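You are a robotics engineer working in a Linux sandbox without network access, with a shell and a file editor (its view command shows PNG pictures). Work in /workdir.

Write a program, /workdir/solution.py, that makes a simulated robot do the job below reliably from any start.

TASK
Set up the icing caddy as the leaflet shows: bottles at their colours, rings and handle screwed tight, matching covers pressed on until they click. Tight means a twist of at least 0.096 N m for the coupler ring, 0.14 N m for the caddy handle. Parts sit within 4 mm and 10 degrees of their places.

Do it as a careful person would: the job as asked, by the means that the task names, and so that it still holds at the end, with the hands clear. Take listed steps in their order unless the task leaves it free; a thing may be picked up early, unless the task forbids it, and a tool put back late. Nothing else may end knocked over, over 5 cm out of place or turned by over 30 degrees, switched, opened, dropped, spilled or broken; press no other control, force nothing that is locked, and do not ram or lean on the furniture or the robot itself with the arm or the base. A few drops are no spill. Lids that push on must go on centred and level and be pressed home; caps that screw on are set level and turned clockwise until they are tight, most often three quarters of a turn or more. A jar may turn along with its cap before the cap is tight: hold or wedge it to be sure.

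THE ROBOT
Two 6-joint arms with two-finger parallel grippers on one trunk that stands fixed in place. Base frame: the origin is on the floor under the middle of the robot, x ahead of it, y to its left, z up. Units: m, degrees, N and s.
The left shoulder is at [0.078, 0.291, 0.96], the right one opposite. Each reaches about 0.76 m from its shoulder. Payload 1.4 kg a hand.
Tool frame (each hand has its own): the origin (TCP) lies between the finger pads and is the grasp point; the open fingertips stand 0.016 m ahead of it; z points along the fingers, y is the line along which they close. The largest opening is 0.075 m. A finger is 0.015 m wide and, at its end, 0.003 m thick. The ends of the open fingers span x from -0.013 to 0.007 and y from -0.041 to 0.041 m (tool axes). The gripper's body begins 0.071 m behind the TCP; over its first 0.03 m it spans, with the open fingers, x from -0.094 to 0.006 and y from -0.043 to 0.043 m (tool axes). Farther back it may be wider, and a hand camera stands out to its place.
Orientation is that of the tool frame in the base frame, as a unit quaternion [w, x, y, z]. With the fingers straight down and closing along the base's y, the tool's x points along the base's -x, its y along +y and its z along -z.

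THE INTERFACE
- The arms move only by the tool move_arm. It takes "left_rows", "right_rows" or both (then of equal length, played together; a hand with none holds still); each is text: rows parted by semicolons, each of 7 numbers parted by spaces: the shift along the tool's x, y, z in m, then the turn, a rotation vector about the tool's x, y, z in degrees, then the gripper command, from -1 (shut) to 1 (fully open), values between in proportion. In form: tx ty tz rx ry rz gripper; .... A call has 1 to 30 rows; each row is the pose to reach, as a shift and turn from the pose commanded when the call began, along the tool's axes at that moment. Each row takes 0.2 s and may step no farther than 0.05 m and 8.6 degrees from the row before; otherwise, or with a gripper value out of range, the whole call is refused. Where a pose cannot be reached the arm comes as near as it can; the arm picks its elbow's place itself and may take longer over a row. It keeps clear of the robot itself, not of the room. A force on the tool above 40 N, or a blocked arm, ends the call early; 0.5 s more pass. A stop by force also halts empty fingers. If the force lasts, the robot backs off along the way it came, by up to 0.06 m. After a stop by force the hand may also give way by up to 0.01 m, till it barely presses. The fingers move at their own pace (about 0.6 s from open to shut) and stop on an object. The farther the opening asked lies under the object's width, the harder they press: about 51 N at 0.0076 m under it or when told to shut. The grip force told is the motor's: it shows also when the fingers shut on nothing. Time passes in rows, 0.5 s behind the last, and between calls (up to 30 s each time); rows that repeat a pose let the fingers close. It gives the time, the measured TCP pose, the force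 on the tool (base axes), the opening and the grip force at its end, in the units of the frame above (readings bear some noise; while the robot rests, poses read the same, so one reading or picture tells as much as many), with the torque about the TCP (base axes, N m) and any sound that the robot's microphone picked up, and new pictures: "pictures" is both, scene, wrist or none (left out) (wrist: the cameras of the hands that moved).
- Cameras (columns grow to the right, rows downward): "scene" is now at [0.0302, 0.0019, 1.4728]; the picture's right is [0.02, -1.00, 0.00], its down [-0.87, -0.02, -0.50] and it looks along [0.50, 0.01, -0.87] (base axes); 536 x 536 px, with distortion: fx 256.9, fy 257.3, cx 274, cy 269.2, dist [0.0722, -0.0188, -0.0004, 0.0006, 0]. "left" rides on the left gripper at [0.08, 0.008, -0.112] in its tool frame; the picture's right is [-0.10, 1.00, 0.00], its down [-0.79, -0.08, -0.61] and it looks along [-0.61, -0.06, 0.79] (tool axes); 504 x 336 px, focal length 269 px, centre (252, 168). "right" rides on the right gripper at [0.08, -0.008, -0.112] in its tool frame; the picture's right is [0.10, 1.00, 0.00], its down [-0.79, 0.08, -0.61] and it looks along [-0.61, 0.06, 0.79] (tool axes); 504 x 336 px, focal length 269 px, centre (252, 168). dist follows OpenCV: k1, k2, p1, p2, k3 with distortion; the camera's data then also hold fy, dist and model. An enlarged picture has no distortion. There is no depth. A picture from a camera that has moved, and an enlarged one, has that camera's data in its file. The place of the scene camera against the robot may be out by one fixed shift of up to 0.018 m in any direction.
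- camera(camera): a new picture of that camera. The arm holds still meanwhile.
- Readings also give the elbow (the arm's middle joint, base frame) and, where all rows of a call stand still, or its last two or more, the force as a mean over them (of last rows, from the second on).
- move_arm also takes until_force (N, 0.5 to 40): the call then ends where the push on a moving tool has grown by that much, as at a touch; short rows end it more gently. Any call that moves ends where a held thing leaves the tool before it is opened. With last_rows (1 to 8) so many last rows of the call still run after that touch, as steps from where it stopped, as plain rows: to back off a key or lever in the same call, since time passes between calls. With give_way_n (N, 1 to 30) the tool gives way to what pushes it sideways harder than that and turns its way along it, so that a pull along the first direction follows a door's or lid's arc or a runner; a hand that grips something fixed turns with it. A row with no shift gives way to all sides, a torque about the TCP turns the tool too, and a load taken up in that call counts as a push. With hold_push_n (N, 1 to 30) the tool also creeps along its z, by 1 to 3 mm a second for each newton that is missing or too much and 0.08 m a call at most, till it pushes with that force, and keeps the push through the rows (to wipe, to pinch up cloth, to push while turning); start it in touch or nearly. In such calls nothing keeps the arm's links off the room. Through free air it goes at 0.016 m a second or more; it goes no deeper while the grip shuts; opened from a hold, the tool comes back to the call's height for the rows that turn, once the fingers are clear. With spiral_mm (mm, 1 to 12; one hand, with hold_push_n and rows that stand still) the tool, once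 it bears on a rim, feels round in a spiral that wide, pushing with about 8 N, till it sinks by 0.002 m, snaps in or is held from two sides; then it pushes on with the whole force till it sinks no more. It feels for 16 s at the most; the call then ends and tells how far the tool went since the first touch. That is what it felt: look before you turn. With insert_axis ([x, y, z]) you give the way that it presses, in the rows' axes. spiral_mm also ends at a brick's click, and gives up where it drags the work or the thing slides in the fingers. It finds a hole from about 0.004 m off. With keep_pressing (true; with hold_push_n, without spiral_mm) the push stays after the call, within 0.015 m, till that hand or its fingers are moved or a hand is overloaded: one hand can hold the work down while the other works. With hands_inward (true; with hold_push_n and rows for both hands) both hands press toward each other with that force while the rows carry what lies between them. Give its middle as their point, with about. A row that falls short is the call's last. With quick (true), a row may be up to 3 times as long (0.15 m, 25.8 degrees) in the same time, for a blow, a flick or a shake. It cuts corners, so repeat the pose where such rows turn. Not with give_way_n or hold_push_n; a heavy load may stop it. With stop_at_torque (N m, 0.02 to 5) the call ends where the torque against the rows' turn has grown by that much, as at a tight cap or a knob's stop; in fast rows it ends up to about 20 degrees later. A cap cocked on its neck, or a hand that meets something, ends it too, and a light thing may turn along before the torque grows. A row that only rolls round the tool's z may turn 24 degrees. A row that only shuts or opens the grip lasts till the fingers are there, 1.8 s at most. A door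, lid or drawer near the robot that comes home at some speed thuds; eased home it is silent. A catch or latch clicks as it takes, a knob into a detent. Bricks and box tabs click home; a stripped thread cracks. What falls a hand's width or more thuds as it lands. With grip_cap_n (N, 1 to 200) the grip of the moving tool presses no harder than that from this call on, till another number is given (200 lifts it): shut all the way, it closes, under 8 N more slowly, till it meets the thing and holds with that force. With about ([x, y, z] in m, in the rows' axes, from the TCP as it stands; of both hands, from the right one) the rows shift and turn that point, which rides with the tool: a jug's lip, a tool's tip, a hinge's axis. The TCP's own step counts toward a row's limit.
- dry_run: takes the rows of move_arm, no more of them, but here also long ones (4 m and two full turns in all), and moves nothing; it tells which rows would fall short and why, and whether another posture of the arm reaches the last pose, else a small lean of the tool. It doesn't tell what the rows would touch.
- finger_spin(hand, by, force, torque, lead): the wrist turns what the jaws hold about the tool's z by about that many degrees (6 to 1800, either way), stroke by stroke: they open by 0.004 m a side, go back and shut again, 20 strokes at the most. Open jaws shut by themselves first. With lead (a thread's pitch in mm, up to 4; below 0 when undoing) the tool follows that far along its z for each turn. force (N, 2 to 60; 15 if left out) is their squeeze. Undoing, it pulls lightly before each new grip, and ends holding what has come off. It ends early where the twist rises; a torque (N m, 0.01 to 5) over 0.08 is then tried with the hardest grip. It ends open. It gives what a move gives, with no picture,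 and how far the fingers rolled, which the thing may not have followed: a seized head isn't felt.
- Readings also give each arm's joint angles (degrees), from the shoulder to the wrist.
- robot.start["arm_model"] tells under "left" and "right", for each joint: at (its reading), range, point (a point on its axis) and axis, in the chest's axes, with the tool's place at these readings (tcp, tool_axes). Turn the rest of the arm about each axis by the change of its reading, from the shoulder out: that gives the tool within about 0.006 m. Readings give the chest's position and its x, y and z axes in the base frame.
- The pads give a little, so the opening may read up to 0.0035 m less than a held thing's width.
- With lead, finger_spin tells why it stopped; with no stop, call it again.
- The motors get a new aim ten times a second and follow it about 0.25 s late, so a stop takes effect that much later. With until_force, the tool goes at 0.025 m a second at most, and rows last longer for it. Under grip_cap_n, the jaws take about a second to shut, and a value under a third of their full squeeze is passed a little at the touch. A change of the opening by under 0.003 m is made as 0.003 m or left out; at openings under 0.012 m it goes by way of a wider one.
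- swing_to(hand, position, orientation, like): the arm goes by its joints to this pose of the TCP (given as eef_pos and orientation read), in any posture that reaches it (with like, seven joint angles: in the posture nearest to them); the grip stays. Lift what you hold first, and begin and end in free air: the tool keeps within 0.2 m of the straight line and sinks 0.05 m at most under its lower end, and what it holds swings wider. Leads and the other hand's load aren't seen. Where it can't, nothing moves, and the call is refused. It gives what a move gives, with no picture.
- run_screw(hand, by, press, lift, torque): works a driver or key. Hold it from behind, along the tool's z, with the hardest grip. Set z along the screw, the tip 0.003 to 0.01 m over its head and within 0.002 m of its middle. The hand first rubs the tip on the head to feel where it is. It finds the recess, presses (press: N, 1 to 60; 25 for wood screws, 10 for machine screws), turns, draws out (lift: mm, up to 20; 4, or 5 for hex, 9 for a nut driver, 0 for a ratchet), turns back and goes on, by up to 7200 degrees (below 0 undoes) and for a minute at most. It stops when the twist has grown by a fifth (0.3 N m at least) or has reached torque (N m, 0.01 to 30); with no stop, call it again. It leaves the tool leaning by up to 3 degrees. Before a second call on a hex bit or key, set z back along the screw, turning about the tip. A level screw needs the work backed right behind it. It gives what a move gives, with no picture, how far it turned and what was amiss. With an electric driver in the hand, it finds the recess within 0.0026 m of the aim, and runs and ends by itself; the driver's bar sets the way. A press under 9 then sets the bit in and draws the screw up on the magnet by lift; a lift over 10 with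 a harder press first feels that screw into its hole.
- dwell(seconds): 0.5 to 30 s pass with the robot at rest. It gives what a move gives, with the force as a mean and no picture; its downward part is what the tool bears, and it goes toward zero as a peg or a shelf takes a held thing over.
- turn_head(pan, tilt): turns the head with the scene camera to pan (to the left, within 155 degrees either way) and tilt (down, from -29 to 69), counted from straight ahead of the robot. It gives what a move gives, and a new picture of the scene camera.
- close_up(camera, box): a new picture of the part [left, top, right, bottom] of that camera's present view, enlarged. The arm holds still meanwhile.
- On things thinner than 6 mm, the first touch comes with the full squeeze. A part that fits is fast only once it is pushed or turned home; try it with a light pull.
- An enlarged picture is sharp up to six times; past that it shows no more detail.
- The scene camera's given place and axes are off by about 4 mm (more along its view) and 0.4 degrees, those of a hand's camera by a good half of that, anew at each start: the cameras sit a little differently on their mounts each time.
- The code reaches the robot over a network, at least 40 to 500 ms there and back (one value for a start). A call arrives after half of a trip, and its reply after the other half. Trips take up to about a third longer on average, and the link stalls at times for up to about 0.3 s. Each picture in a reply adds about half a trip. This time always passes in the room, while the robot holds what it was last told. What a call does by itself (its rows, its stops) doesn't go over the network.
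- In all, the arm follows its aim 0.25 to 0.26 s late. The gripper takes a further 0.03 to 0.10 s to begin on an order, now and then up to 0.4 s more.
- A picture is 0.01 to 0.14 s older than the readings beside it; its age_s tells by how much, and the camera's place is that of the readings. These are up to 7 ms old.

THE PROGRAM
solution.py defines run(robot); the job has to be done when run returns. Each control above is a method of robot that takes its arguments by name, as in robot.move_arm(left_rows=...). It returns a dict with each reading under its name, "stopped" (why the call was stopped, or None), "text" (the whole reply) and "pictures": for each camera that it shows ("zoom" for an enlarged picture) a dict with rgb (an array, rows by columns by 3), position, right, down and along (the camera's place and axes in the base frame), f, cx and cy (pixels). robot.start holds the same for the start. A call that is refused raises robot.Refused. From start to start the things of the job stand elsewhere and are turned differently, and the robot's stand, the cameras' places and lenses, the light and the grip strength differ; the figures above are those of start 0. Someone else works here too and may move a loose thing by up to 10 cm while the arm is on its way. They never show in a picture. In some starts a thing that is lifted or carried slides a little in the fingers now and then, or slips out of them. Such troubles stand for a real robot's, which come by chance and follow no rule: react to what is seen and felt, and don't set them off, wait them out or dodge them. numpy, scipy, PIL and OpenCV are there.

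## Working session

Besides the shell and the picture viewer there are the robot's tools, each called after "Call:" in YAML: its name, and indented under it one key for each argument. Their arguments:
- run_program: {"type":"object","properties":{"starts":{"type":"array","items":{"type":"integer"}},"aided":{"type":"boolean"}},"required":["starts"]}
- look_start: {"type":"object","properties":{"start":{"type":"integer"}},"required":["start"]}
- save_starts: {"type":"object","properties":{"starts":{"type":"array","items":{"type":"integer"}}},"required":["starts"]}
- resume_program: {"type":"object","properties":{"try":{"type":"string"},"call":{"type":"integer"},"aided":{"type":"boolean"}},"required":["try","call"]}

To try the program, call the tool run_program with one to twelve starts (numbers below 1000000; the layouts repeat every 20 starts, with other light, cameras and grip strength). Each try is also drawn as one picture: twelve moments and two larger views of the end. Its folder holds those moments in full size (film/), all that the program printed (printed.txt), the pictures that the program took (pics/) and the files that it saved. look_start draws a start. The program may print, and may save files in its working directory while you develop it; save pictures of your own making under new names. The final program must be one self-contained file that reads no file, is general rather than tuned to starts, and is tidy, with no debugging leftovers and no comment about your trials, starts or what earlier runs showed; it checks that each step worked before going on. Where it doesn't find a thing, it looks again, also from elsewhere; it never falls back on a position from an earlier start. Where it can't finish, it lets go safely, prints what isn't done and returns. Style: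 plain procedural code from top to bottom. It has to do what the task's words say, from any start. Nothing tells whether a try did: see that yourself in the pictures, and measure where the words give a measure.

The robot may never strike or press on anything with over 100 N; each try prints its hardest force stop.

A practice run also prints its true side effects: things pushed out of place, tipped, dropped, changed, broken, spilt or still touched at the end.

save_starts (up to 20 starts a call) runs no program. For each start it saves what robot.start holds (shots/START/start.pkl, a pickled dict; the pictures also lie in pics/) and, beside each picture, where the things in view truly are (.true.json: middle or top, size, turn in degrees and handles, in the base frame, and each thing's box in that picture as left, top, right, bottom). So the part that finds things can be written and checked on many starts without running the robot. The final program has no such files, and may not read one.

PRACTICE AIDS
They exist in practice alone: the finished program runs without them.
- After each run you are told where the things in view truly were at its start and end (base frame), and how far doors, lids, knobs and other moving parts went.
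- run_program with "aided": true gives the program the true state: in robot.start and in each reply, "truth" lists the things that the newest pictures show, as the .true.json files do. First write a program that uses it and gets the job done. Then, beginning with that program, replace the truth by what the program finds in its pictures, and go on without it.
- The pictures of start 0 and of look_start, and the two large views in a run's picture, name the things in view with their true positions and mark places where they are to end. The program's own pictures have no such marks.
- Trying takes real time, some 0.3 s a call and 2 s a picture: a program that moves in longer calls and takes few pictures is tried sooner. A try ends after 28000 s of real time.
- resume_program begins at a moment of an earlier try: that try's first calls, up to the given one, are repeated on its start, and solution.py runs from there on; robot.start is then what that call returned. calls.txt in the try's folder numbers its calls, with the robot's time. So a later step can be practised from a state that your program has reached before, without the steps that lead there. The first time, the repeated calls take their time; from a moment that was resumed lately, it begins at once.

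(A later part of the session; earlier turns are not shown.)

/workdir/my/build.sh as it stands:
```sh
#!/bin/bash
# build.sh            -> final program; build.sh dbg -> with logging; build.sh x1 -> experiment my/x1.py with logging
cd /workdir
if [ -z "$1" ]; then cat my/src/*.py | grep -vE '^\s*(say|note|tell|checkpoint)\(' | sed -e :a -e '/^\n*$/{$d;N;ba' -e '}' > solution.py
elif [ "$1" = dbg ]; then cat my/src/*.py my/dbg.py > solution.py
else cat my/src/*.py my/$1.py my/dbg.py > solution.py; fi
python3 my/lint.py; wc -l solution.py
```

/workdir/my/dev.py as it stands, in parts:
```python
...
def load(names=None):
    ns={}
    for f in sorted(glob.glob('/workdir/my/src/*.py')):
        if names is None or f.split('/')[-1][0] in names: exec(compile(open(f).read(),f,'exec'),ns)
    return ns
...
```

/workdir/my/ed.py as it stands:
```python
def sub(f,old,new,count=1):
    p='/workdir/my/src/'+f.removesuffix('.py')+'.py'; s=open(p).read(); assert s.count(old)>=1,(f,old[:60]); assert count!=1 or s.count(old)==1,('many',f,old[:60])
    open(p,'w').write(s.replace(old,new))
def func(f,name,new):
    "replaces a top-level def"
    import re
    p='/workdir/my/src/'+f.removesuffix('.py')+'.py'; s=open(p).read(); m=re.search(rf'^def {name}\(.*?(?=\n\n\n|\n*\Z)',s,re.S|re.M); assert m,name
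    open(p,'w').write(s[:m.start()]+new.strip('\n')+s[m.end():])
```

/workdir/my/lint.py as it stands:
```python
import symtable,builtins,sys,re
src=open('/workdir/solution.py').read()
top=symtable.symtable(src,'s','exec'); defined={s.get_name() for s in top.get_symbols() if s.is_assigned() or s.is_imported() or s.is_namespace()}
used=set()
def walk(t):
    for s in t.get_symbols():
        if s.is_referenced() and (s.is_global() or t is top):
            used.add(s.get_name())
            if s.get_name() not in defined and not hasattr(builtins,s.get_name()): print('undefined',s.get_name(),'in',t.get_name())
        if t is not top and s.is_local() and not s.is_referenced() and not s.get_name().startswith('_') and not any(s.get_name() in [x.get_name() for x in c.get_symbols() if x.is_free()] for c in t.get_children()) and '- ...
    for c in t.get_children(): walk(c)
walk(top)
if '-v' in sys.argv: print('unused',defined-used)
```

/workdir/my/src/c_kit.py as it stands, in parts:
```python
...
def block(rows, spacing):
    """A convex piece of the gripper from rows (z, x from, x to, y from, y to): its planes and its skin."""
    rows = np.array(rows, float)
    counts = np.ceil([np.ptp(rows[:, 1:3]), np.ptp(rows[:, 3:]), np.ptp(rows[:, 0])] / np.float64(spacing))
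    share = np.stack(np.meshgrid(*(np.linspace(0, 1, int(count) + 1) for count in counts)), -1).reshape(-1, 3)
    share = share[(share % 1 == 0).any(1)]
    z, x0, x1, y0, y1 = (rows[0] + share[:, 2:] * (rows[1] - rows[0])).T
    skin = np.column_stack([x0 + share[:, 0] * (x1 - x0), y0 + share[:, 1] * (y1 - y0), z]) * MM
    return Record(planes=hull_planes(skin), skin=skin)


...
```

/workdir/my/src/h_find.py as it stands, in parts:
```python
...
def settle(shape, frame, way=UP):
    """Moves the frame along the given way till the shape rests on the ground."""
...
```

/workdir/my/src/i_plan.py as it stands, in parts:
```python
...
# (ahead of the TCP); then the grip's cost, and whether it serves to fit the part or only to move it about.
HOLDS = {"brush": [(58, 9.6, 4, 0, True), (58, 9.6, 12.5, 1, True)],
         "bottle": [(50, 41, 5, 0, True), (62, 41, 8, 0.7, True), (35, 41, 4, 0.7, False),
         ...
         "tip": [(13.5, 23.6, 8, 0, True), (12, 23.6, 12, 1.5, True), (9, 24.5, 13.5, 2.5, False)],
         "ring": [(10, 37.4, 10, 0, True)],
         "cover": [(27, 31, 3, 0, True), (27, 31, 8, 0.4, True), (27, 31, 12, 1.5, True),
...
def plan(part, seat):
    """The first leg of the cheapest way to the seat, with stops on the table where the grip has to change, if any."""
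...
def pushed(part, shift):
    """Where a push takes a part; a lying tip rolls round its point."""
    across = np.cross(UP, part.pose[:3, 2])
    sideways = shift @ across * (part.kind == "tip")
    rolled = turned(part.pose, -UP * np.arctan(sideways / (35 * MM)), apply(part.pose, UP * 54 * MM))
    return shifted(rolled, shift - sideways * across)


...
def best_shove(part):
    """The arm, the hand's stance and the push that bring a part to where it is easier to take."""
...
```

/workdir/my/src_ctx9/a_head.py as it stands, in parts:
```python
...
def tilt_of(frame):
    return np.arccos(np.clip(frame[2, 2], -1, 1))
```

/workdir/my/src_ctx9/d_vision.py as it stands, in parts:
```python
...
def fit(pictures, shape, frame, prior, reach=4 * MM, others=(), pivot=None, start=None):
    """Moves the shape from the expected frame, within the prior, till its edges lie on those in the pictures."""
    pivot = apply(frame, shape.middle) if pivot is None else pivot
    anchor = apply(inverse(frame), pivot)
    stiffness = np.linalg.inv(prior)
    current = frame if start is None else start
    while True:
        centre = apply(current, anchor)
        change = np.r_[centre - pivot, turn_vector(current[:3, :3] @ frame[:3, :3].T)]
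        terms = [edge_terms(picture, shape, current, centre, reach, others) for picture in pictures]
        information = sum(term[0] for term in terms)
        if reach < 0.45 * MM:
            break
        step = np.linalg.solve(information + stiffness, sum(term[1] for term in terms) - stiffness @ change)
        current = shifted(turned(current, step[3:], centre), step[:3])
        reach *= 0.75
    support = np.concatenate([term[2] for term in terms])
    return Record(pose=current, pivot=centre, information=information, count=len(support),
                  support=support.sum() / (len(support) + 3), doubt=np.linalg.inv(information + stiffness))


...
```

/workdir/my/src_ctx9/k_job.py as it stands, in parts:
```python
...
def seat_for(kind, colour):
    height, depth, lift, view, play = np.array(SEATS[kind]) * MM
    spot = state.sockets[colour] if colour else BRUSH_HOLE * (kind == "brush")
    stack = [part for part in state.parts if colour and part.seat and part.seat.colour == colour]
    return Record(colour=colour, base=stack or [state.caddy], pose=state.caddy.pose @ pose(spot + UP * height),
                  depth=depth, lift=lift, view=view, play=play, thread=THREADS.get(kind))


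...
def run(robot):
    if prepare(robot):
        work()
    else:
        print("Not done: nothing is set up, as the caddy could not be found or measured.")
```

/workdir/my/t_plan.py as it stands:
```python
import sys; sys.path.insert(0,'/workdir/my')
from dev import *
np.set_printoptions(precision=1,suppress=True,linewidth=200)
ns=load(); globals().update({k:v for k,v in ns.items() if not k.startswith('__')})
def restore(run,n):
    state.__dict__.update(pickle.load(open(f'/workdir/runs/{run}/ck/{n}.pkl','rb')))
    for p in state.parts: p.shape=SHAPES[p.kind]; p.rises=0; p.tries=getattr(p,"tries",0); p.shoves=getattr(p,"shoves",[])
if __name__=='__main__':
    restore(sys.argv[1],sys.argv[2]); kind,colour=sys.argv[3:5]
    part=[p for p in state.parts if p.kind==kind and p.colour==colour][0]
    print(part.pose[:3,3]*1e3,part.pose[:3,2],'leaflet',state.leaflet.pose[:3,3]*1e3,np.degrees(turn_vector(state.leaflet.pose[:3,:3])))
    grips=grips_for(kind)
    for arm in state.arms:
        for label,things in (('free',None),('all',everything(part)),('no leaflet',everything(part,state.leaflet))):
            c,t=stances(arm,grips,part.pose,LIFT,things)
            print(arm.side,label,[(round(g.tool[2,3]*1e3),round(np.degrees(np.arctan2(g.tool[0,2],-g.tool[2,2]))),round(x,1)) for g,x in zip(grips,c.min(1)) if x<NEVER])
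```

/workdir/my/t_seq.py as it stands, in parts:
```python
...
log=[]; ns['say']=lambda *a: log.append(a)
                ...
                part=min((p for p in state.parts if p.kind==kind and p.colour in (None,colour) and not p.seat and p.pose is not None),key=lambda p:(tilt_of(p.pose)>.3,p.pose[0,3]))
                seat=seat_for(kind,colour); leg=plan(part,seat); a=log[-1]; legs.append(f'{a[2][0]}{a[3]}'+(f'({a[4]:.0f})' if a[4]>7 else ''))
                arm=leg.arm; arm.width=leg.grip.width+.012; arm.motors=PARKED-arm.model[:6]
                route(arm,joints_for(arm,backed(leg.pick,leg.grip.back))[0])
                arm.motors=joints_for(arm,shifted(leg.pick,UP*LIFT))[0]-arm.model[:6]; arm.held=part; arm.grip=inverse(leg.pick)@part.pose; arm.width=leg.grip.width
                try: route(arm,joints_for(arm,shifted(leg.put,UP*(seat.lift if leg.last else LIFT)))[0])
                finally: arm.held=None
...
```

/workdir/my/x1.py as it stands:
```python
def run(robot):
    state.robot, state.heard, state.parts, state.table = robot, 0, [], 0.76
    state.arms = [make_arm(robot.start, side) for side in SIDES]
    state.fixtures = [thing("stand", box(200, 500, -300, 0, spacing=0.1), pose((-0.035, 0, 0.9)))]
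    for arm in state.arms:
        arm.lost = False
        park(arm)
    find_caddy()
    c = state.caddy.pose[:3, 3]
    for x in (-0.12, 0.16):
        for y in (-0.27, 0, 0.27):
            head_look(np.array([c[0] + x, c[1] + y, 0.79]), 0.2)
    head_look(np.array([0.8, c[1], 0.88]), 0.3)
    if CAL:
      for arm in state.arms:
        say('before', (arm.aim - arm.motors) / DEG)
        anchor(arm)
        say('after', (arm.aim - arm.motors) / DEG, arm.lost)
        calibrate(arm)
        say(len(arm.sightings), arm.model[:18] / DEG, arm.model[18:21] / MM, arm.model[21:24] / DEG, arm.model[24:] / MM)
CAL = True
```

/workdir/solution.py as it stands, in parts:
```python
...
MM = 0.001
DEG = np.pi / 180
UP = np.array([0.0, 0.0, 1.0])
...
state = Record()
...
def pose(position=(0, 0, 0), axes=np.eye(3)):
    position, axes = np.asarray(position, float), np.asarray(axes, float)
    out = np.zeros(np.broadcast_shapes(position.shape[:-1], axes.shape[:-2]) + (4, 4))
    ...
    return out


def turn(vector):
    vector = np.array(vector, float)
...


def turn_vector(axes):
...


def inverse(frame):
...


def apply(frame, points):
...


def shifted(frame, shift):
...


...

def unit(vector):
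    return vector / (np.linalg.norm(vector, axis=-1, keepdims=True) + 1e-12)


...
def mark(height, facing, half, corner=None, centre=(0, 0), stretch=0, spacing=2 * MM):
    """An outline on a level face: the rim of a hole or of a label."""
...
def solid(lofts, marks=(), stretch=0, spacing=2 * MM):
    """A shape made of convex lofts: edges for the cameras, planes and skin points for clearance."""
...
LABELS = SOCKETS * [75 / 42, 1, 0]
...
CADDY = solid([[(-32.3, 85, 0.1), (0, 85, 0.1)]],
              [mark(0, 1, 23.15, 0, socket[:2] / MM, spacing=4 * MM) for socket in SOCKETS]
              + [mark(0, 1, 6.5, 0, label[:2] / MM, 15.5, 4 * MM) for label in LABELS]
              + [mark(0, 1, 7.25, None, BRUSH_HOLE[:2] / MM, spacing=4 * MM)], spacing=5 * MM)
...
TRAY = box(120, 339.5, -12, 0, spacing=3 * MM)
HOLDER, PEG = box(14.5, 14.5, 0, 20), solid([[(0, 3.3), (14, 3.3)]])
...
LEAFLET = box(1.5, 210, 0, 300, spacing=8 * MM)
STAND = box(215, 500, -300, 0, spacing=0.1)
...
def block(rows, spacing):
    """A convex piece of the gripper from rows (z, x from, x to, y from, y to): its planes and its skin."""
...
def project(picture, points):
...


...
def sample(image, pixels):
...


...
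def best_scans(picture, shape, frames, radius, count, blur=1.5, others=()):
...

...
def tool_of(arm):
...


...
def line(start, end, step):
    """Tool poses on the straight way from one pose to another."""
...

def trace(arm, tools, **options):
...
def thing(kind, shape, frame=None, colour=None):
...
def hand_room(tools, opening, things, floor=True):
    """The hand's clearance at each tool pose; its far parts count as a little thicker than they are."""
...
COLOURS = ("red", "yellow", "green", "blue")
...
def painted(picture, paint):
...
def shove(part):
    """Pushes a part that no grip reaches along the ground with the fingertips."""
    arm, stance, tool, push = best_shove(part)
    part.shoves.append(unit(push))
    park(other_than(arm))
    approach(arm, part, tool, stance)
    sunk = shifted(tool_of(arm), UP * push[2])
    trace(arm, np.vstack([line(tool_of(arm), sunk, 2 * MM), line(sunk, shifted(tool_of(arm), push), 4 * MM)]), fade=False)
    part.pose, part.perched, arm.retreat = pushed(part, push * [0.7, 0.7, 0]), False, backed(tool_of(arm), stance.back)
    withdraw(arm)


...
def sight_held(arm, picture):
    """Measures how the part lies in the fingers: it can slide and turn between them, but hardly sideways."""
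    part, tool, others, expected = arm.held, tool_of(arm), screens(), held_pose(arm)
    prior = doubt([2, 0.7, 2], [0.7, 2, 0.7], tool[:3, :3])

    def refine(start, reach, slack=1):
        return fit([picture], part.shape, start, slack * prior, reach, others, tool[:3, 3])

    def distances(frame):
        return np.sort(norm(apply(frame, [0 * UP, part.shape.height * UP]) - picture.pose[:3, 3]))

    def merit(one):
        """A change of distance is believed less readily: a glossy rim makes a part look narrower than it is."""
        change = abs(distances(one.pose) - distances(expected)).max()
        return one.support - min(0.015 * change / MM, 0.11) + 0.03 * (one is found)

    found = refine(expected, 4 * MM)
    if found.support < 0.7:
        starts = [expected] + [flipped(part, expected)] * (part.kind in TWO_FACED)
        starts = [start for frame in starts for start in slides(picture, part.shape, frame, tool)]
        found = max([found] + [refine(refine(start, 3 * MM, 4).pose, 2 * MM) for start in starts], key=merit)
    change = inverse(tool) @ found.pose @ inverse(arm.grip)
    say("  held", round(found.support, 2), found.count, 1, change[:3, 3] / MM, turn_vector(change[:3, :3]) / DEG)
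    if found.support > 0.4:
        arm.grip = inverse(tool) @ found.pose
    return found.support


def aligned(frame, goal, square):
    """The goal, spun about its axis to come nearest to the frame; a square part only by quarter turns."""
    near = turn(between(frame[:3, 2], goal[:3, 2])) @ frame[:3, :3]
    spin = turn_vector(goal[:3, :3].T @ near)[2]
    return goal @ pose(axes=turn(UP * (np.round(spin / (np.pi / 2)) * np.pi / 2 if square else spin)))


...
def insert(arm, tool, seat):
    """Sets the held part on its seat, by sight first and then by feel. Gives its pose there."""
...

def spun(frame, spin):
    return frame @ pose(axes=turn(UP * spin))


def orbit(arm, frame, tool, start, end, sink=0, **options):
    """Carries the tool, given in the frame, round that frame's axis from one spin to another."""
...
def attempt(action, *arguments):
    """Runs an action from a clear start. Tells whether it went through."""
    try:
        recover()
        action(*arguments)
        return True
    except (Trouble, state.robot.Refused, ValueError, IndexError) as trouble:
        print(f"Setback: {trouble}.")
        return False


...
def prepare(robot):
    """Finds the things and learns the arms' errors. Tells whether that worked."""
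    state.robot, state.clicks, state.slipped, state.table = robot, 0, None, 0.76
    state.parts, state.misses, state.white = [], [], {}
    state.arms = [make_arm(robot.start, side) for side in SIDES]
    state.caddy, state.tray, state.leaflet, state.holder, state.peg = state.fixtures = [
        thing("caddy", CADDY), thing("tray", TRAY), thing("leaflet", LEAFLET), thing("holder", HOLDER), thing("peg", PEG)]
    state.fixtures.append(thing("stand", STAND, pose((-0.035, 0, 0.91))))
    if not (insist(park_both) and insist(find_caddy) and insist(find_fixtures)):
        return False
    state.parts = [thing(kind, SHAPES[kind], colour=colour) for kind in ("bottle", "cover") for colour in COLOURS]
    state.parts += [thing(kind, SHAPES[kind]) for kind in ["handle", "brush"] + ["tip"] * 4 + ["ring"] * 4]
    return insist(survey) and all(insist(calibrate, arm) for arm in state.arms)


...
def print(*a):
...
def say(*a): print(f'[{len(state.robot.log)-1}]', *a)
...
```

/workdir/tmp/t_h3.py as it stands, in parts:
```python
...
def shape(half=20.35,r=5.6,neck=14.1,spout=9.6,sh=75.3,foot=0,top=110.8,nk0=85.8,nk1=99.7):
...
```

```bash
cd /workdir; grep -vE "caddy|reach |twist|lower|width|TRUTH" runs/032_start35/say.txt | cut -c1-170 | sed 's/np.float64//g' | head -70
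```

```text
=== CHECKPOINT 1294 cover red t 2696
[6] SHOVE red cover [((19.5), 'right', [-83.0, 0.0], 796), ((22.5), 'right', [-72.0, -42.0], 796), ((23.4), 'right', [-58.0, 0.0], 796), (np
[10]   part red cover 0.6 77 [-2.68 -3.42 -2.59] [-0.83  0.08 -3.41]
=== CHECKPOINT 1310 cover red t 2744
[20] check red cover 0.01 0.6
[27] search red cover 0.69 (array([ 0.76, -0.25,  0.77]), (89.0))
[27] SHOVE red cover [((19.2), 'right', [-83.0, 0.0], 796), ((20.4), 'right', [-72.0, -42.0], 796), ((23.1), 'right', [-58.0, 0.0], 796), (n
[31]   part red cover 0.71 101 [-2.14 -2.29 -5.07] [ 0.2  -0.05  0.04]
=== CHECKPOINT 1331 cover red t 2792
[41] check red cover 0.16 0.73
[48] search red cover 0.68 (array([ 0.71, -0.24,  0.77]), (89.0))
[48] SHOVE red cover [((12.0), 'right', [-81.0, 46.0], 779), ((12.6), 'right', [-59.0, 34.0], 779), ((12.8), 'right', [-68.0, 0.0], 779), (n
[52]   part red cover 0.74 90 [-1.41 -3.19 -4.79] [-0.04  0.   -0.5 ]
=== CHECKPOINT 1351 cover red t 2843
[62] PLAN red cover right -90 9.9 2 [ 10.  58.  68.  15. 106.  29.] [ -9.  32. 113.  39.  90.  -9.]
[66]   part red cover 0.57 64 [-2.72 -3.15 -3.19] [-2.01  0.92 -0.56]
Setback: the red cover lies the other way round.
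=== CHECKPOINT 1360 cover red t 2860
[71] PLAN red cover right -40 9.3 1 [ -4.  68.  53.  31.  45. -54.] [ 20.  49.  63.  49.  53. 116.]
[75]   part red cover 0.64 80 [-1.93 -1.45 -2.96] [-0.63  0.35 -0.43]
[82]   held 0.65 74 1 [-0.45 -0.08 -0.1 ] [-0.1   1.2  -0.09]
[82]   seat 0.73 36 [-0.19 -0.67 -0.09]
[86]   held 0.63 73 1 [-0.02 -0.01 -0.01] [0.01 0.   0.01]
[86]   seat 0.66 48 [ 0.   -1.22 -0.18]
  [92] heard snap
[96]   seat 0.73 82 [-0.33 -1.18  1.83]
[96]   sits right 0.6 80 [ 0.19 -0.26 -1.93] 0.9
=== CHECKPOINT 1390 handle None t 2950
[100] PLAN handle left 50 4.2 1 [-15.  51.  86.  63.  68.  42.] [36. 22. 94. 13. 83. -6.]
[104]   part handle 0.58 125 [-1.7   0.95 -0.08] [-0.85  0.48 -0.12]
  [111] STOP stopped in row 7 (left hand): the held thing left the tool; the commanded pose is now the measured one []
  [111] heard thud
Setback: the handle slipped out of the fingers.
=== CHECKPOINT 1406 handle None t 2992
[120] search handle 0.51 (array([0.5 , 0.16, 0.78]), (79.0))
[120] PLAN handle left 130 10.7 2 [ 13.  50.  81.  19.  44. -34.] [ 66.  59.  70.   9.  73. -18.]
[124]   part handle 0.23 125 [0.08 0.13 0.71] [ 0.35 -0.06 -1.15]
Setback: the handle is not where it was.
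=== CHECKPOINT 1418 handle None t 3012
[133] search handle 0.5 (array([0.5 , 0.16, 0.78]), (78.0))
[133] PLAN handle left 110 11.7 2 [ 17.  63.  47.  56.  57. -43.] [ 64.  52.  75.  30.  80. -24.]
[137]   part handle 0.44 142 [-2.29  1.4   1.11] [-4.16 -2.68 -3.12]
[144]   held 0.74 75 1 [ 1.19 -0.12 -0.66] [-0.09  0.21 -0.31]
[146]   put [ 0.48 -0.24  4.13]
=== CHECKPOINT 1444 handle None t 3079
[154] PLAN handle right 50 5.5 1 [-18.  30. 142.  20.  53.  68.] [ 34.  17. 101.  11.  93.   3.]
[158]   part handle 0.6 127 [-4.71  0.17  1.47] [ 1.42 -0.02 -0.42]
[166]   held 0.74 122 1 [ 3.79 -0.22 -2.89] [ 0.61 -2.89 -0.64]
[171]   foot 0.66 90 [7.83 7.48 0.  ] [5.79 7.58 0.  ] [ 1.76 -0.76  0.  ]
[174]   foot 0.66 88 [3.42 0.03 0.  ] [4.95 5.27 0.  ] [ 1.47 -0.88  0.  ]
[179]   foot 0.61 86 [-0.24  0.14 -0.  ] [-2.86  2.27 -0.  ] [ 0.02 -1.11  0.  ]
[182]   seat 0.0 0 [0. 0. 0.]
[182]   sits right 0.73 123 [-0.28 -1.87  2.24] 0.7
=== CHECKPOINT 1476 handle None t 3173
[183] SCREW handle left 50 135
[189]   part handle 0.71 112 [-3.72  2.88  1.38] [-0.09  0.02 -0.  ]
[201]   height 0.74 113 [ 0.09 -3.41 -0.8 ] 4.6
[217]   height 0.38 113 [ 1.15 -2.09 -0.37] 3.8
[232]   height 0.75 113 [-0.15 -3.74 -0.51] 3.3
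[247]   height 0.76 115 [-0.07 -3.35  0.25] 3.2
[262]   height 0.61 114 [ 1.31 -2.87 -0.22] 2.6
[277]   height 0.76 115 [-0.27 -3.74  0.25] 2.5
[292]   height 0.78 114 [-0.43 -3.57 -0.12] 2.0
[307]   height 0.76 114 [-0.5  -3.33 -0.1 ] 1.5
[322]   height 0.75 116 [-0.49 -3.37  0.14] 1.3
[337]   height 0.78 114 [-0.5  -3.2   0.09] 1.0
[352]   height 0.75 114 [-0.28 -3.37  0.08] 0.7
[359]   height 0.7 99 [-0.35  0.51  0.35] 0.9
[364]   height 0.8 97 [-0.42  0.37 -0.36] 0.5
Done.
```

```bash
cd /workdir && python3 - <<'E'
import sys; sys.path.insert(0,'my')
from ed import *
sub('j_hand','''    change = inverse(tool) @ found.pose @ inverse(arm.grip)
    say("  held", round(found.support, 2), found.count, 1, change[:3, 3] / MM, turn_vector(change[:3, :3]) / DEG)
    if found.support > 0.4:
        arm.grip = inverse(tool) @ found.pose
    return found.support
''','''    say("  held", round(found.support, 2), found.count, (inverse(tool) @ found.pose @ inverse(arm.grip))[:3, 3] / MM, turn_vector((inverse(tool) @ found.pose @ inverse(arm.grip))[:3, :3]) / DEG)
    if found.support > 0.4:
        arm.grip = inverse(tool) @ found.pose
''')
E
my/build.sh; python3 my/lint.py -v; awk 'length>120{print FNR": "length": "$0}' solution.py | cut -c1-190; grep -n "sight_held(" solution.py
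```

```text
2002 solution.py
unused local .0 in genexpr
unused local stretch in solid
unused local spacing in solid
unused local .0 in genexpr
unused local frame in placed
unused local .0 in genexpr
unused local .0 in genexpr
unused local others in fit
unused local .0 in genexpr
unused local .0 in genexpr
unused local .0 in genexpr
unused local .0 in genexpr
unused local .0 in genexpr
unused local .0 in genexpr
unused local .0 in genexpr
unused local .0 in genexpr
unused local .0 in genexpr
unused local but in everything
unused local held in everything
unused local .0 in genexpr
unused local opening in finger_frames
unused local things in hand_room
unused local floor in hand_room
unused local skin in hand_room
unused local .0 in genexpr
unused local .0 in genexpr
unused local .0 in genexpr
unused local .0 in genexpr
unused local eye in sight_caddy
unused local look in sight_caddy
unused local others in sight_caddy
unused local centre in find_tray
unused local count in rest_axes
unused local .0 in genexpr
unused local field in guesses
unused local itself in grips_for
unused local square in stances
unused local .0 in genexpr
unused local .0 in genexpr
unused local free in free_turns
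unused local .0 in genexpr
unused local .0 in genexpr
unused local index in rate
unused local .0 in genexpr
unused local .0 in genexpr
unused local .0 in genexpr
unused local start in pushes
unused local extra in best_shove
unused local risk in best_shove
unused local .0 in genexpr
unused local tools in opening_for
unused local things in opening_for
unused local .0 in genexpr
unused local .0 in genexpr
unused local .0 in genexpr
unused local others in foot_offset
unused local .0 in genexpr
unused local .0 in genexpr
unused local .0 in genexpr
unused local kind in choose
unused local colour in choose
unused local .0 in genexpr
unused local .0 in genexpr
unused local .0 in genexpr
unused local .0 in genexpr
unused local .0 in genexpr
unused local .0 in genexpr
unused local .0 in genexpr
unused {'run'}
180: 123:     "ring": solid([[(0, 18.8), (15.4, 18.8), (16.5, 17.8)]], [mark(16.5, 1, 17.8), mark(16.5, 1, 12.35), mark(0, -1, 15)]),
182: 125:     "handle": solid([[(0, 7.45), (134.4, 7.45)], [(134.4, 7.45), (142.7, 15.25), (158, 15.25), (160.4, 14.3), (162, 11.7)]]),
207: 124: CAMERA_SKIN = apply(pose(CAMERA_PLACE, turn([0, -38 * DEG, 0])), block([(z, -14, 14, -22, 22) for z in (-14, 15)], 15).skin)
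368: 123:     window = cv2.warpAffine(field, crop, (stamp.shape[1] + 2 * slide, stamp.shape[0] + 2 * slide), None, cv2.INTER_NEAREST)
931: 122:     shares = [sample(painted(wide, colour).astype(np.float32), project(wide, apply(caddy, LABELS))) for colour in COLOURS]
1049: 125:         frames = best_scans(picture, CADDY, [before @ pose(axes=turn(UP * yaw * DEG)) for yaw in range(-30, 31, 3)], 0.11, 3)
1396: 127:     rooms = [min(hand_room(tools, opening, things, floor=False).min() + 1 * MM, (opening - width) / 2) for opening in openings]
1474: 122:     trace(arm, np.vstack([line(tool_of(arm), sunk, 2 * MM), line(sunk, shifted(tool_of(arm), push), 4 * MM)]), fade=False)
1962: 122:         thing("caddy", CADDY), thing("tray", TRAY), thing("leaflet", LEAFLET), thing("holder", HOLDER), thing("peg", PEG)]
1504:def sight_held(arm, picture):
1563:    sight_held(arm, picture)
1600:    sight_held(arm, picture)
1656:            sight_held(arm, hand_look(arm, apply(tool_of(arm), arm.grip[:3, 3] / 3), seat.view))
```

```bash
cd /workdir && python3 - <<'E'
import sys; sys.path.insert(0,'my')
from ed import *
sub('c_kit','''    "ring": solid([[(0, 18.8), (15.4, 18.8), (16.5, 17.8)]], [mark(16.5, 1, 17.8),''','''    "ring": solid([[(0, 18.8), (15.4, 18.8), (16.5, 17.8)]],
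                  [mark(16.5, 1, 17.8),''')
sub('c_kit','''[[(0, 7.45), (134.4, 7.45)], [(134.4, 7.45),''','''[[(0, 7.45), (134.4, 7.45)],
                     [(134.4, 7.45),''')
sub('c_kit','''turn([0, -38 * DEG, 0])), block(''','''turn([0, -38 * DEG, 0])),
                    block(''')
sub('d_vision','''    window = cv2.warpAffine(field, crop, (stamp.shape[1] + 2 * slide, stamp.shape[0] + 2 * slide), None, cv2.INTER_NEAREST)
''','''    size = (stamp.shape[1] + 2 * slide, stamp.shape[0] + 2 * slide)
    window = cv2.warpAffine(field, crop, size, None, cv2.INTER_NEAREST)
''')
sub('h_find','''    shares = [sample(painted(wide, colour).astype(np.float32), project(wide, apply(caddy, LABELS))) for colour in COLOURS]
''','''    labels = project(wide, apply(caddy, LABELS))
    shares = [sample(painted(wide, colour).astype(np.float32), labels) for colour in COLOURS]
''')
sub('h_find','''        frames = best_scans(picture, CADDY, [before @ pose(axes=turn(UP * yaw * DEG)) for yaw in range(-30, 31, 3)], 0.11, 3)
''','''        frames = best_scans(picture, CADDY, [spun(before, yaw * DEG) for yaw in range(-30, 31, 3)], 0.11, 3)
''')
sub('j_hand','''def spun(frame, spin):
    return frame @ pose(axes=turn(UP * spin))


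''','')
sub('a_head','''def unit(vector):''','''def spun(frame, spin):
    return frame @ pose(axes=turn(UP * spin))


def unit(vector):''')
sub('j_hand','''    return goal @ pose(axes=turn(UP * (np.round(spin / (np.pi / 2)) * np.pi / 2 if square else spin)))''','''    return spun(goal, np.round(spin / (np.pi / 2)) * np.pi / 2 if square else spin)''')
sub('j_hand','''    rooms = [min(hand_room(tools, opening, things, floor=False).min() + 1 * MM, (opening - width) / 2) for opening in openings]
    return openings[np.argmax(np.round(rooms, 3))]''','''    outside = [hand_room(tools, opening, things, floor=False).min() + 1 * MM for opening in openings]
    return openings[np.minimum(outside, (openings - width) / 2).round(3).argmax()]''')
sub('j_hand','''    sunk = shifted(tool_of(arm), UP * push[2])
    trace(arm, np.vstack([line(tool_of(arm), sunk, 2 * MM), line(sunk, shifted(tool_of(arm), push), 4 * MM)]), fade=False)
''','''    start = tool_of(arm)
    sunk = shifted(start, UP * push[2])
    trace(arm, np.vstack([line(start, sunk, 2 * MM), line(sunk, shifted(start, push), 4 * MM)]), fade=False)
''')
sub('k_job','''    state.caddy, state.tray, state.leaflet, state.holder, state.peg = state.fixtures = [
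        thing("caddy", CADDY), thing("tray", TRAY), thing("leaflet", LEAFLET), thing("holder", HOLDER), thing("peg", PEG)]
    state.fixtures.append(thing("stand", STAND, pose((-0.035, 0, 0.91))))
''','''    state.caddy, state.tray, state.leaflet = thing("caddy", CADDY), thing("tray", TRAY), thing("leaflet", LEAFLET)
    state.holder, state.peg = thing("holder", HOLDER), thing("peg", PEG)
    state.fixtures = [state.caddy, state.tray, state.leaflet, state.holder, state.peg,
                      thing("stand", STAND, pose((-0.035, 0, 0.91)))]
''')
sub('k_job','ValueError, IndexError) as trouble','ValueError, IndexError, cv2.error) as trouble')
E
my/build.sh; awk 'length>120{print FNR": "length": "$0}' solution.py | cut -c1-190; python3 - <<'E'
import ast
t=ast.parse(open('/workdir/solution.py').read())
for f in ast.walk(t):
    if isinstance(f,ast.FunctionDef):
        st={n.id for n in ast.walk(f) if isinstance(n,ast.Name) and isinstance(n.ctx,ast.Store)}|{a.arg for a in f.args.args}
        ld={n.id for n in ast.walk(f) if isinstance(n,ast.Name) and isinstance(n.ctx,ast.Load)}
        if st-ld-{'_'}: print(f.name,st-ld)
attrs={n.attr for n in ast.walk(t) if isinstance(n,ast.Attribute) and isinstance(n.ctx,ast.Load)}
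print({k.arg for n in ast.walk(t) if isinstance(n,ast.Call) and getattr(n.func,'id','')=='Record' for k in n.keywords}-attrs)
E
my/build.sh dbg; python3 my/t_seq.py 031_start17 031_start34 | cut -c1-400
```

```text
2009 solution.py
{None, 'information'}
undefined experiment in run
2110 solution.pyTraceback (most recent call last):
  File "/workdir/my/t_seq.py", line 15, in <module>
    arm=leg.arm; arm.width=leg.grip.width+.012; arm.motors=PARKED-arm.model[:6]
        ^^^^^^^
AttributeError: 'NoneType' object has no attribute 'arm'
```

```bash
cd /workdir && python3 - <<'E'
import sys; sys.path.insert(0,'my')
from ed import *
sub('d_vision','Record(pose=current, pivot=centre, information=information, count=len(support),\n                  support=support.sum() / (len(support) + 3), doubt=','Record(pose=current, pivot=centre, count=len(support), support=support.sum() / (len(support) + 3),\n                  doubt=')
s=open('my/t_seq.py').read()
s=s.replace("leg=plan(part,seat); a=log[-1];","""leg=plan(part,seat)
                if leg is None:
                    pickle.dump(({k:v for k,v in state.__dict__.items()},part,seat),open(f'/workdir/tmp/fail_{run[9:]}_{kind}_{colour}.pkl','wb'))
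                    arm,st,tool,push=best_shove(part); legs.append(f'SHOVE{(push*1e3).round()}'); part.shoves.append(unit(push)); part.pose=settle(part.shape,pushed(part,push*[.6,.6,0])); continue
                a=log[-1];""")
open('my/t_seq.py','w').write(s)
E
my/build.sh dbg; (python3 my/t_seq.py 031_start17 031_start34 027_start0 027_start3 027_start6 027_start7 027_start9 027_start10 > tmp/s1.txt &  python3 my/t_seq.py 030_start11 030_start13 030_start19 031_start38 031_start1 031_start4 031_start22 031_start32 > tmp/s2.txt; wait); cat tmp/s1.txt tmp/s2.txt | awk '{printf "%s %s", $1,$2; for(i=3;i<=NF;i++) if ($i ~ /SHOVE|FAIL|\(1[3-9]|\(2/) printf " %s", $i; print ""}'
```

```text
undefined experiment in run
2110 solution.py
Still running in the background as job /tmp/bash_jobs.1000/ab4dd88e2921 (pid 12011).
```

```bash
cat /tmp/bash_jobs.1000/ab4dd88e2921/stdout /tmp/bash_jobs.1000/ab4dd88e2921/stderr | cut -c1-300; cd /workdir; grep -h start17 tmp/s1.txt | tr ' ' '\n' | tail -14 | tr '\n' ' '
```

```text
undefined experiment in run
2110 solution.py
031_start17 65 co:SHOVE[-72.
031_start34 61 bo:FAIL co:r-90(27),r60
027_start0 56
027_start3 64 ti:r110(16),r70(7)
027_start6 51 bo:l-100(14),r-40 ti:r-100(13),l70
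027_start7 49 ti:r110(16),r70 ti:r150(15),r70
027_start9 633 ti:r-110(13),r70 ti:r110(17),r70 ti:r110(15),r70(7) ri:SHOVE[-37. 0.],SHOVE[ 0.],SHOVE[ 0.],SHOVE[ 0.],SHOVE[-37. co:r90(13),r60
027_start10 31
030_start11 64 ti:r-100(14),l70 co:r-40(15),l60
030_start13 53 ti:r-110(14),r70(7)
030_start19 49 ti:r-90(14),l70
031_start38 55 ti:r140(13),l70
031_start1 98 ti:SHOVE[ 0.],r150(15),l70
031_start4 36 ti:FAIL
031_start22 40 ti:l-100(13),r70 ti:FAIL ti:FAIL
031_start32 119 ti:SHOVE[ co:r140(16),l60
ti:r40 ti:r-60(12) ri:l50,s210 ri:l40,s150 ri:l30,s195 ri:r20,s195 co:r70 co:SHOVE[-72. -42.  -9.],r-90(10),r60 co:r40 co:r60 ha:l40,s150 
```

```bash
cd /workdir; cat tmp/s1.txt tmp/s2.txt | grep -oE "^[0-9a-z_]+|[a-z]{2}:[^:]*FAIL[^:]*" | grep -B1 FAIL | cut -c1-140; ls -t tmp/fail_* | head; f=$(ls tmp/fail_9_ring_*| head -1); python3 my/t_why.py $f; python3 - <<'E'
import json
d=json.load(open('/workdir/shots/9/pics/'+[f for f in __import__('os').listdir('/workdir/shots/9/pics') if 'scene' in f and 'true' in f][0]))
print([(t['name'],t['centre'],t['tilt']) for t in d['things'] if 'ring' in t['name'] or 'cover' in t['name']])
E
```

```text
031_start34
bo:FAIL min() iterable argument is empty bo
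--
031_start4
ti:FAIL min() iterable argument is empty ri
031_start22
ti:FAIL min() iterable argument is empty ti
tmp/fail_9_ring_blue.pkl
tmp/fail_32_tip_green.pkl
tmp/fail_22_tip_blue.pkl
tmp/fail_22_tip_green.pkl
tmp/fail_4_tip_blue.pkl
tmp/fail_1_tip_blue.pkl
tmp/fail_34_bottle_blue.pkl
tmp/fail_17_cover_yellow.pkl
tmp/fail_start35_cover_4.pkl
tmp/fail_start34_bottle_3.pkl
9_ring_blue [ 491.6 -211.8  776.2] axis az -69 tilt 180 caddy y -22
    left 0 free 0 1000.0 []
    right 0 free 0 1000.0 []
[('coupler ring', [0.485, -0.15, 0.774], 0), ('red tip cover', [0.68, -0.223, 0.769], 89), ('coupler ring', [0.485, -0.21, 0.774], 0), ('yellow tip cover', [0.644, -0.142, 0.769], 90), ('coupler ring', [0.485, -0.27, 0.774], 0), ('green tip cover', [0.562, -0.306, 0.781], 89), ('coupler ring', [0.485, -0.33, 0.774], 0), ('blue tip cover', [0.567, -0.22, 0.781], 89)]
```

```bash
cd /workdir && python3 - <<'E'
import sys; sys.path.insert(0,'my')
from ed import *
sub('i_plan','''"ring": [(10, 37.4, 10, 0, True)],''','''"ring": [(10, 37.4, 10, 0, True), (6, 37.4, 10, 1, False)],''')
E
my/build.sh dbg; cat > tmp/t_fall.py <<'E'
import sys; sys.path.insert(0,'/workdir/my')
from t_plan import *
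log=[]; ns['say']=lambda *a: log.append(a)
kind=sys.argv[1]; tilts=[float(x) for x in sys.argv[2].split(',')]; rng=np.random.default_rng(1)
for tilt in tilts:
  for xy in ((.33,-.1),(.42,-.22),(.52,.2),(.36,.1)):
    d,part,seat=pickle.load(open('/workdir/tmp/fail_9_ring_blue.pkl','rb')); state.__dict__.update(d); t=time.time()
    if kind!='ring':
        part.pose=None; part=[p for p in state.parts if p.kind==kind][0]; part.seat=None; seat=seat_for(kind,None)
    az=rng.uniform(0,6.28); part.pose=settle(part.shape,pose((*xy,.8),turn(UP*az)@turn([0,tilt*DEG,0]))); legs=[]
    for _ in range(5):
        leg=plan(part,seat)
        if leg is None: legs.append('NONE'); break
        a=log[-1]; legs.append(f'{a[2][0]}{a[3]}({a[4]:.0f})->{np.degrees(tilt_of(leg.frame)):.0f}'); part.pose=leg.frame
        if leg.last: break
    print(tilt,xy,round(np.degrees(az)),*legs,round(time.time()-t),flush=True)
E
python3 tmp/t_fall.py ring 180,90 & python3 tmp/t_fall.py brush 90; wait
```

```text
undefined experiment in run
2110 solution.py
90.0 (0.33, -0.1) 184 NONE 3
90.0 (0.42, -0.22) 342 NONE 2
180.0 (0.33, -0.1) 184 r-130(12)->90 r50(4)->0 7
90.0 (0.52, 0.2) 52 NONE 3
90.0 (0.36, 0.1) 341 NONE 4
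180.0 (0.42, -0.22) 342 r-130(12)->90 r50(4)->0 6
180.0 (0.52, 0.2) 52 r-130(12)->90 r50(4)->0 3
180.0 (0.36, 0.1) 341 NONE 1
90.0 (0.33, -0.1) 112 r50(4)->0 1
90.0 (0.42, -0.22) 152 l-40(5)->0 1
90.0 (0.52, 0.2) 298 l100(8)->90 l50(4)->0 3
90.0 (0.36, 0.1) 147 r60(5)->0 1
```

```bash
cd /workdir && python3 - <<'E'
import sys; sys.path.insert(0,'my')
from ed import *
sub('i_plan','''(58, 9.6, 12.5, 1, True)],''','''(58, 9.6, 15, 1.5, True), (70, 9.6, 15, 2, True)],''')
s=open('tmp/t_fall.py').read().replace("if kind!='ring':","if kind!='ring':\n        for p in state.parts:\n            if p.seat: p.pose=None; p.seat=None")
open('tmp/t_fall.py','w').write(s)
E
my/build.sh dbg; python3 tmp/t_fall.py brush 90,90,90
```

```text
undefined experiment in run
2110 solution.py
90.0 (0.33, -0.1) 184 l100(15)->90 l60(7)->0 2
90.0 (0.42, -0.22) 342 r90(14)->90 r60(7)->0 2
90.0 (0.52, 0.2) 52 l100(15)->90 l60(7)->0 2
90.0 (0.36, 0.1) 341 r-100(16)->90 l70(7)->0 2
90.0 (0.33, -0.1) 112 r60(7)->0 1
90.0 (0.42, -0.22) 152 r60(7)->0 1
90.0 (0.52, 0.2) 298 l100(15)->90 l60(7)->0 2
90.0 (0.36, 0.1) 147 r90(14)->90 r60(7)->0 1
90.0 (0.33, -0.1) 198 r-100(15)->90 l70(7)->0 1
90.0 (0.42, -0.22) 10 r90(14)->90 r60(7)->0 1
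90.0 (0.52, 0.2) 271 l70(12)->0 1
90.0 (0.36, 0.1) 194 r-90(15)->90 l70(7)->0 2
```

```bash
cd /workdir; my/build.sh dbg; cp -r my/src my/src_run033
```

```text
undefined experiment in run
2110 solution.py
```

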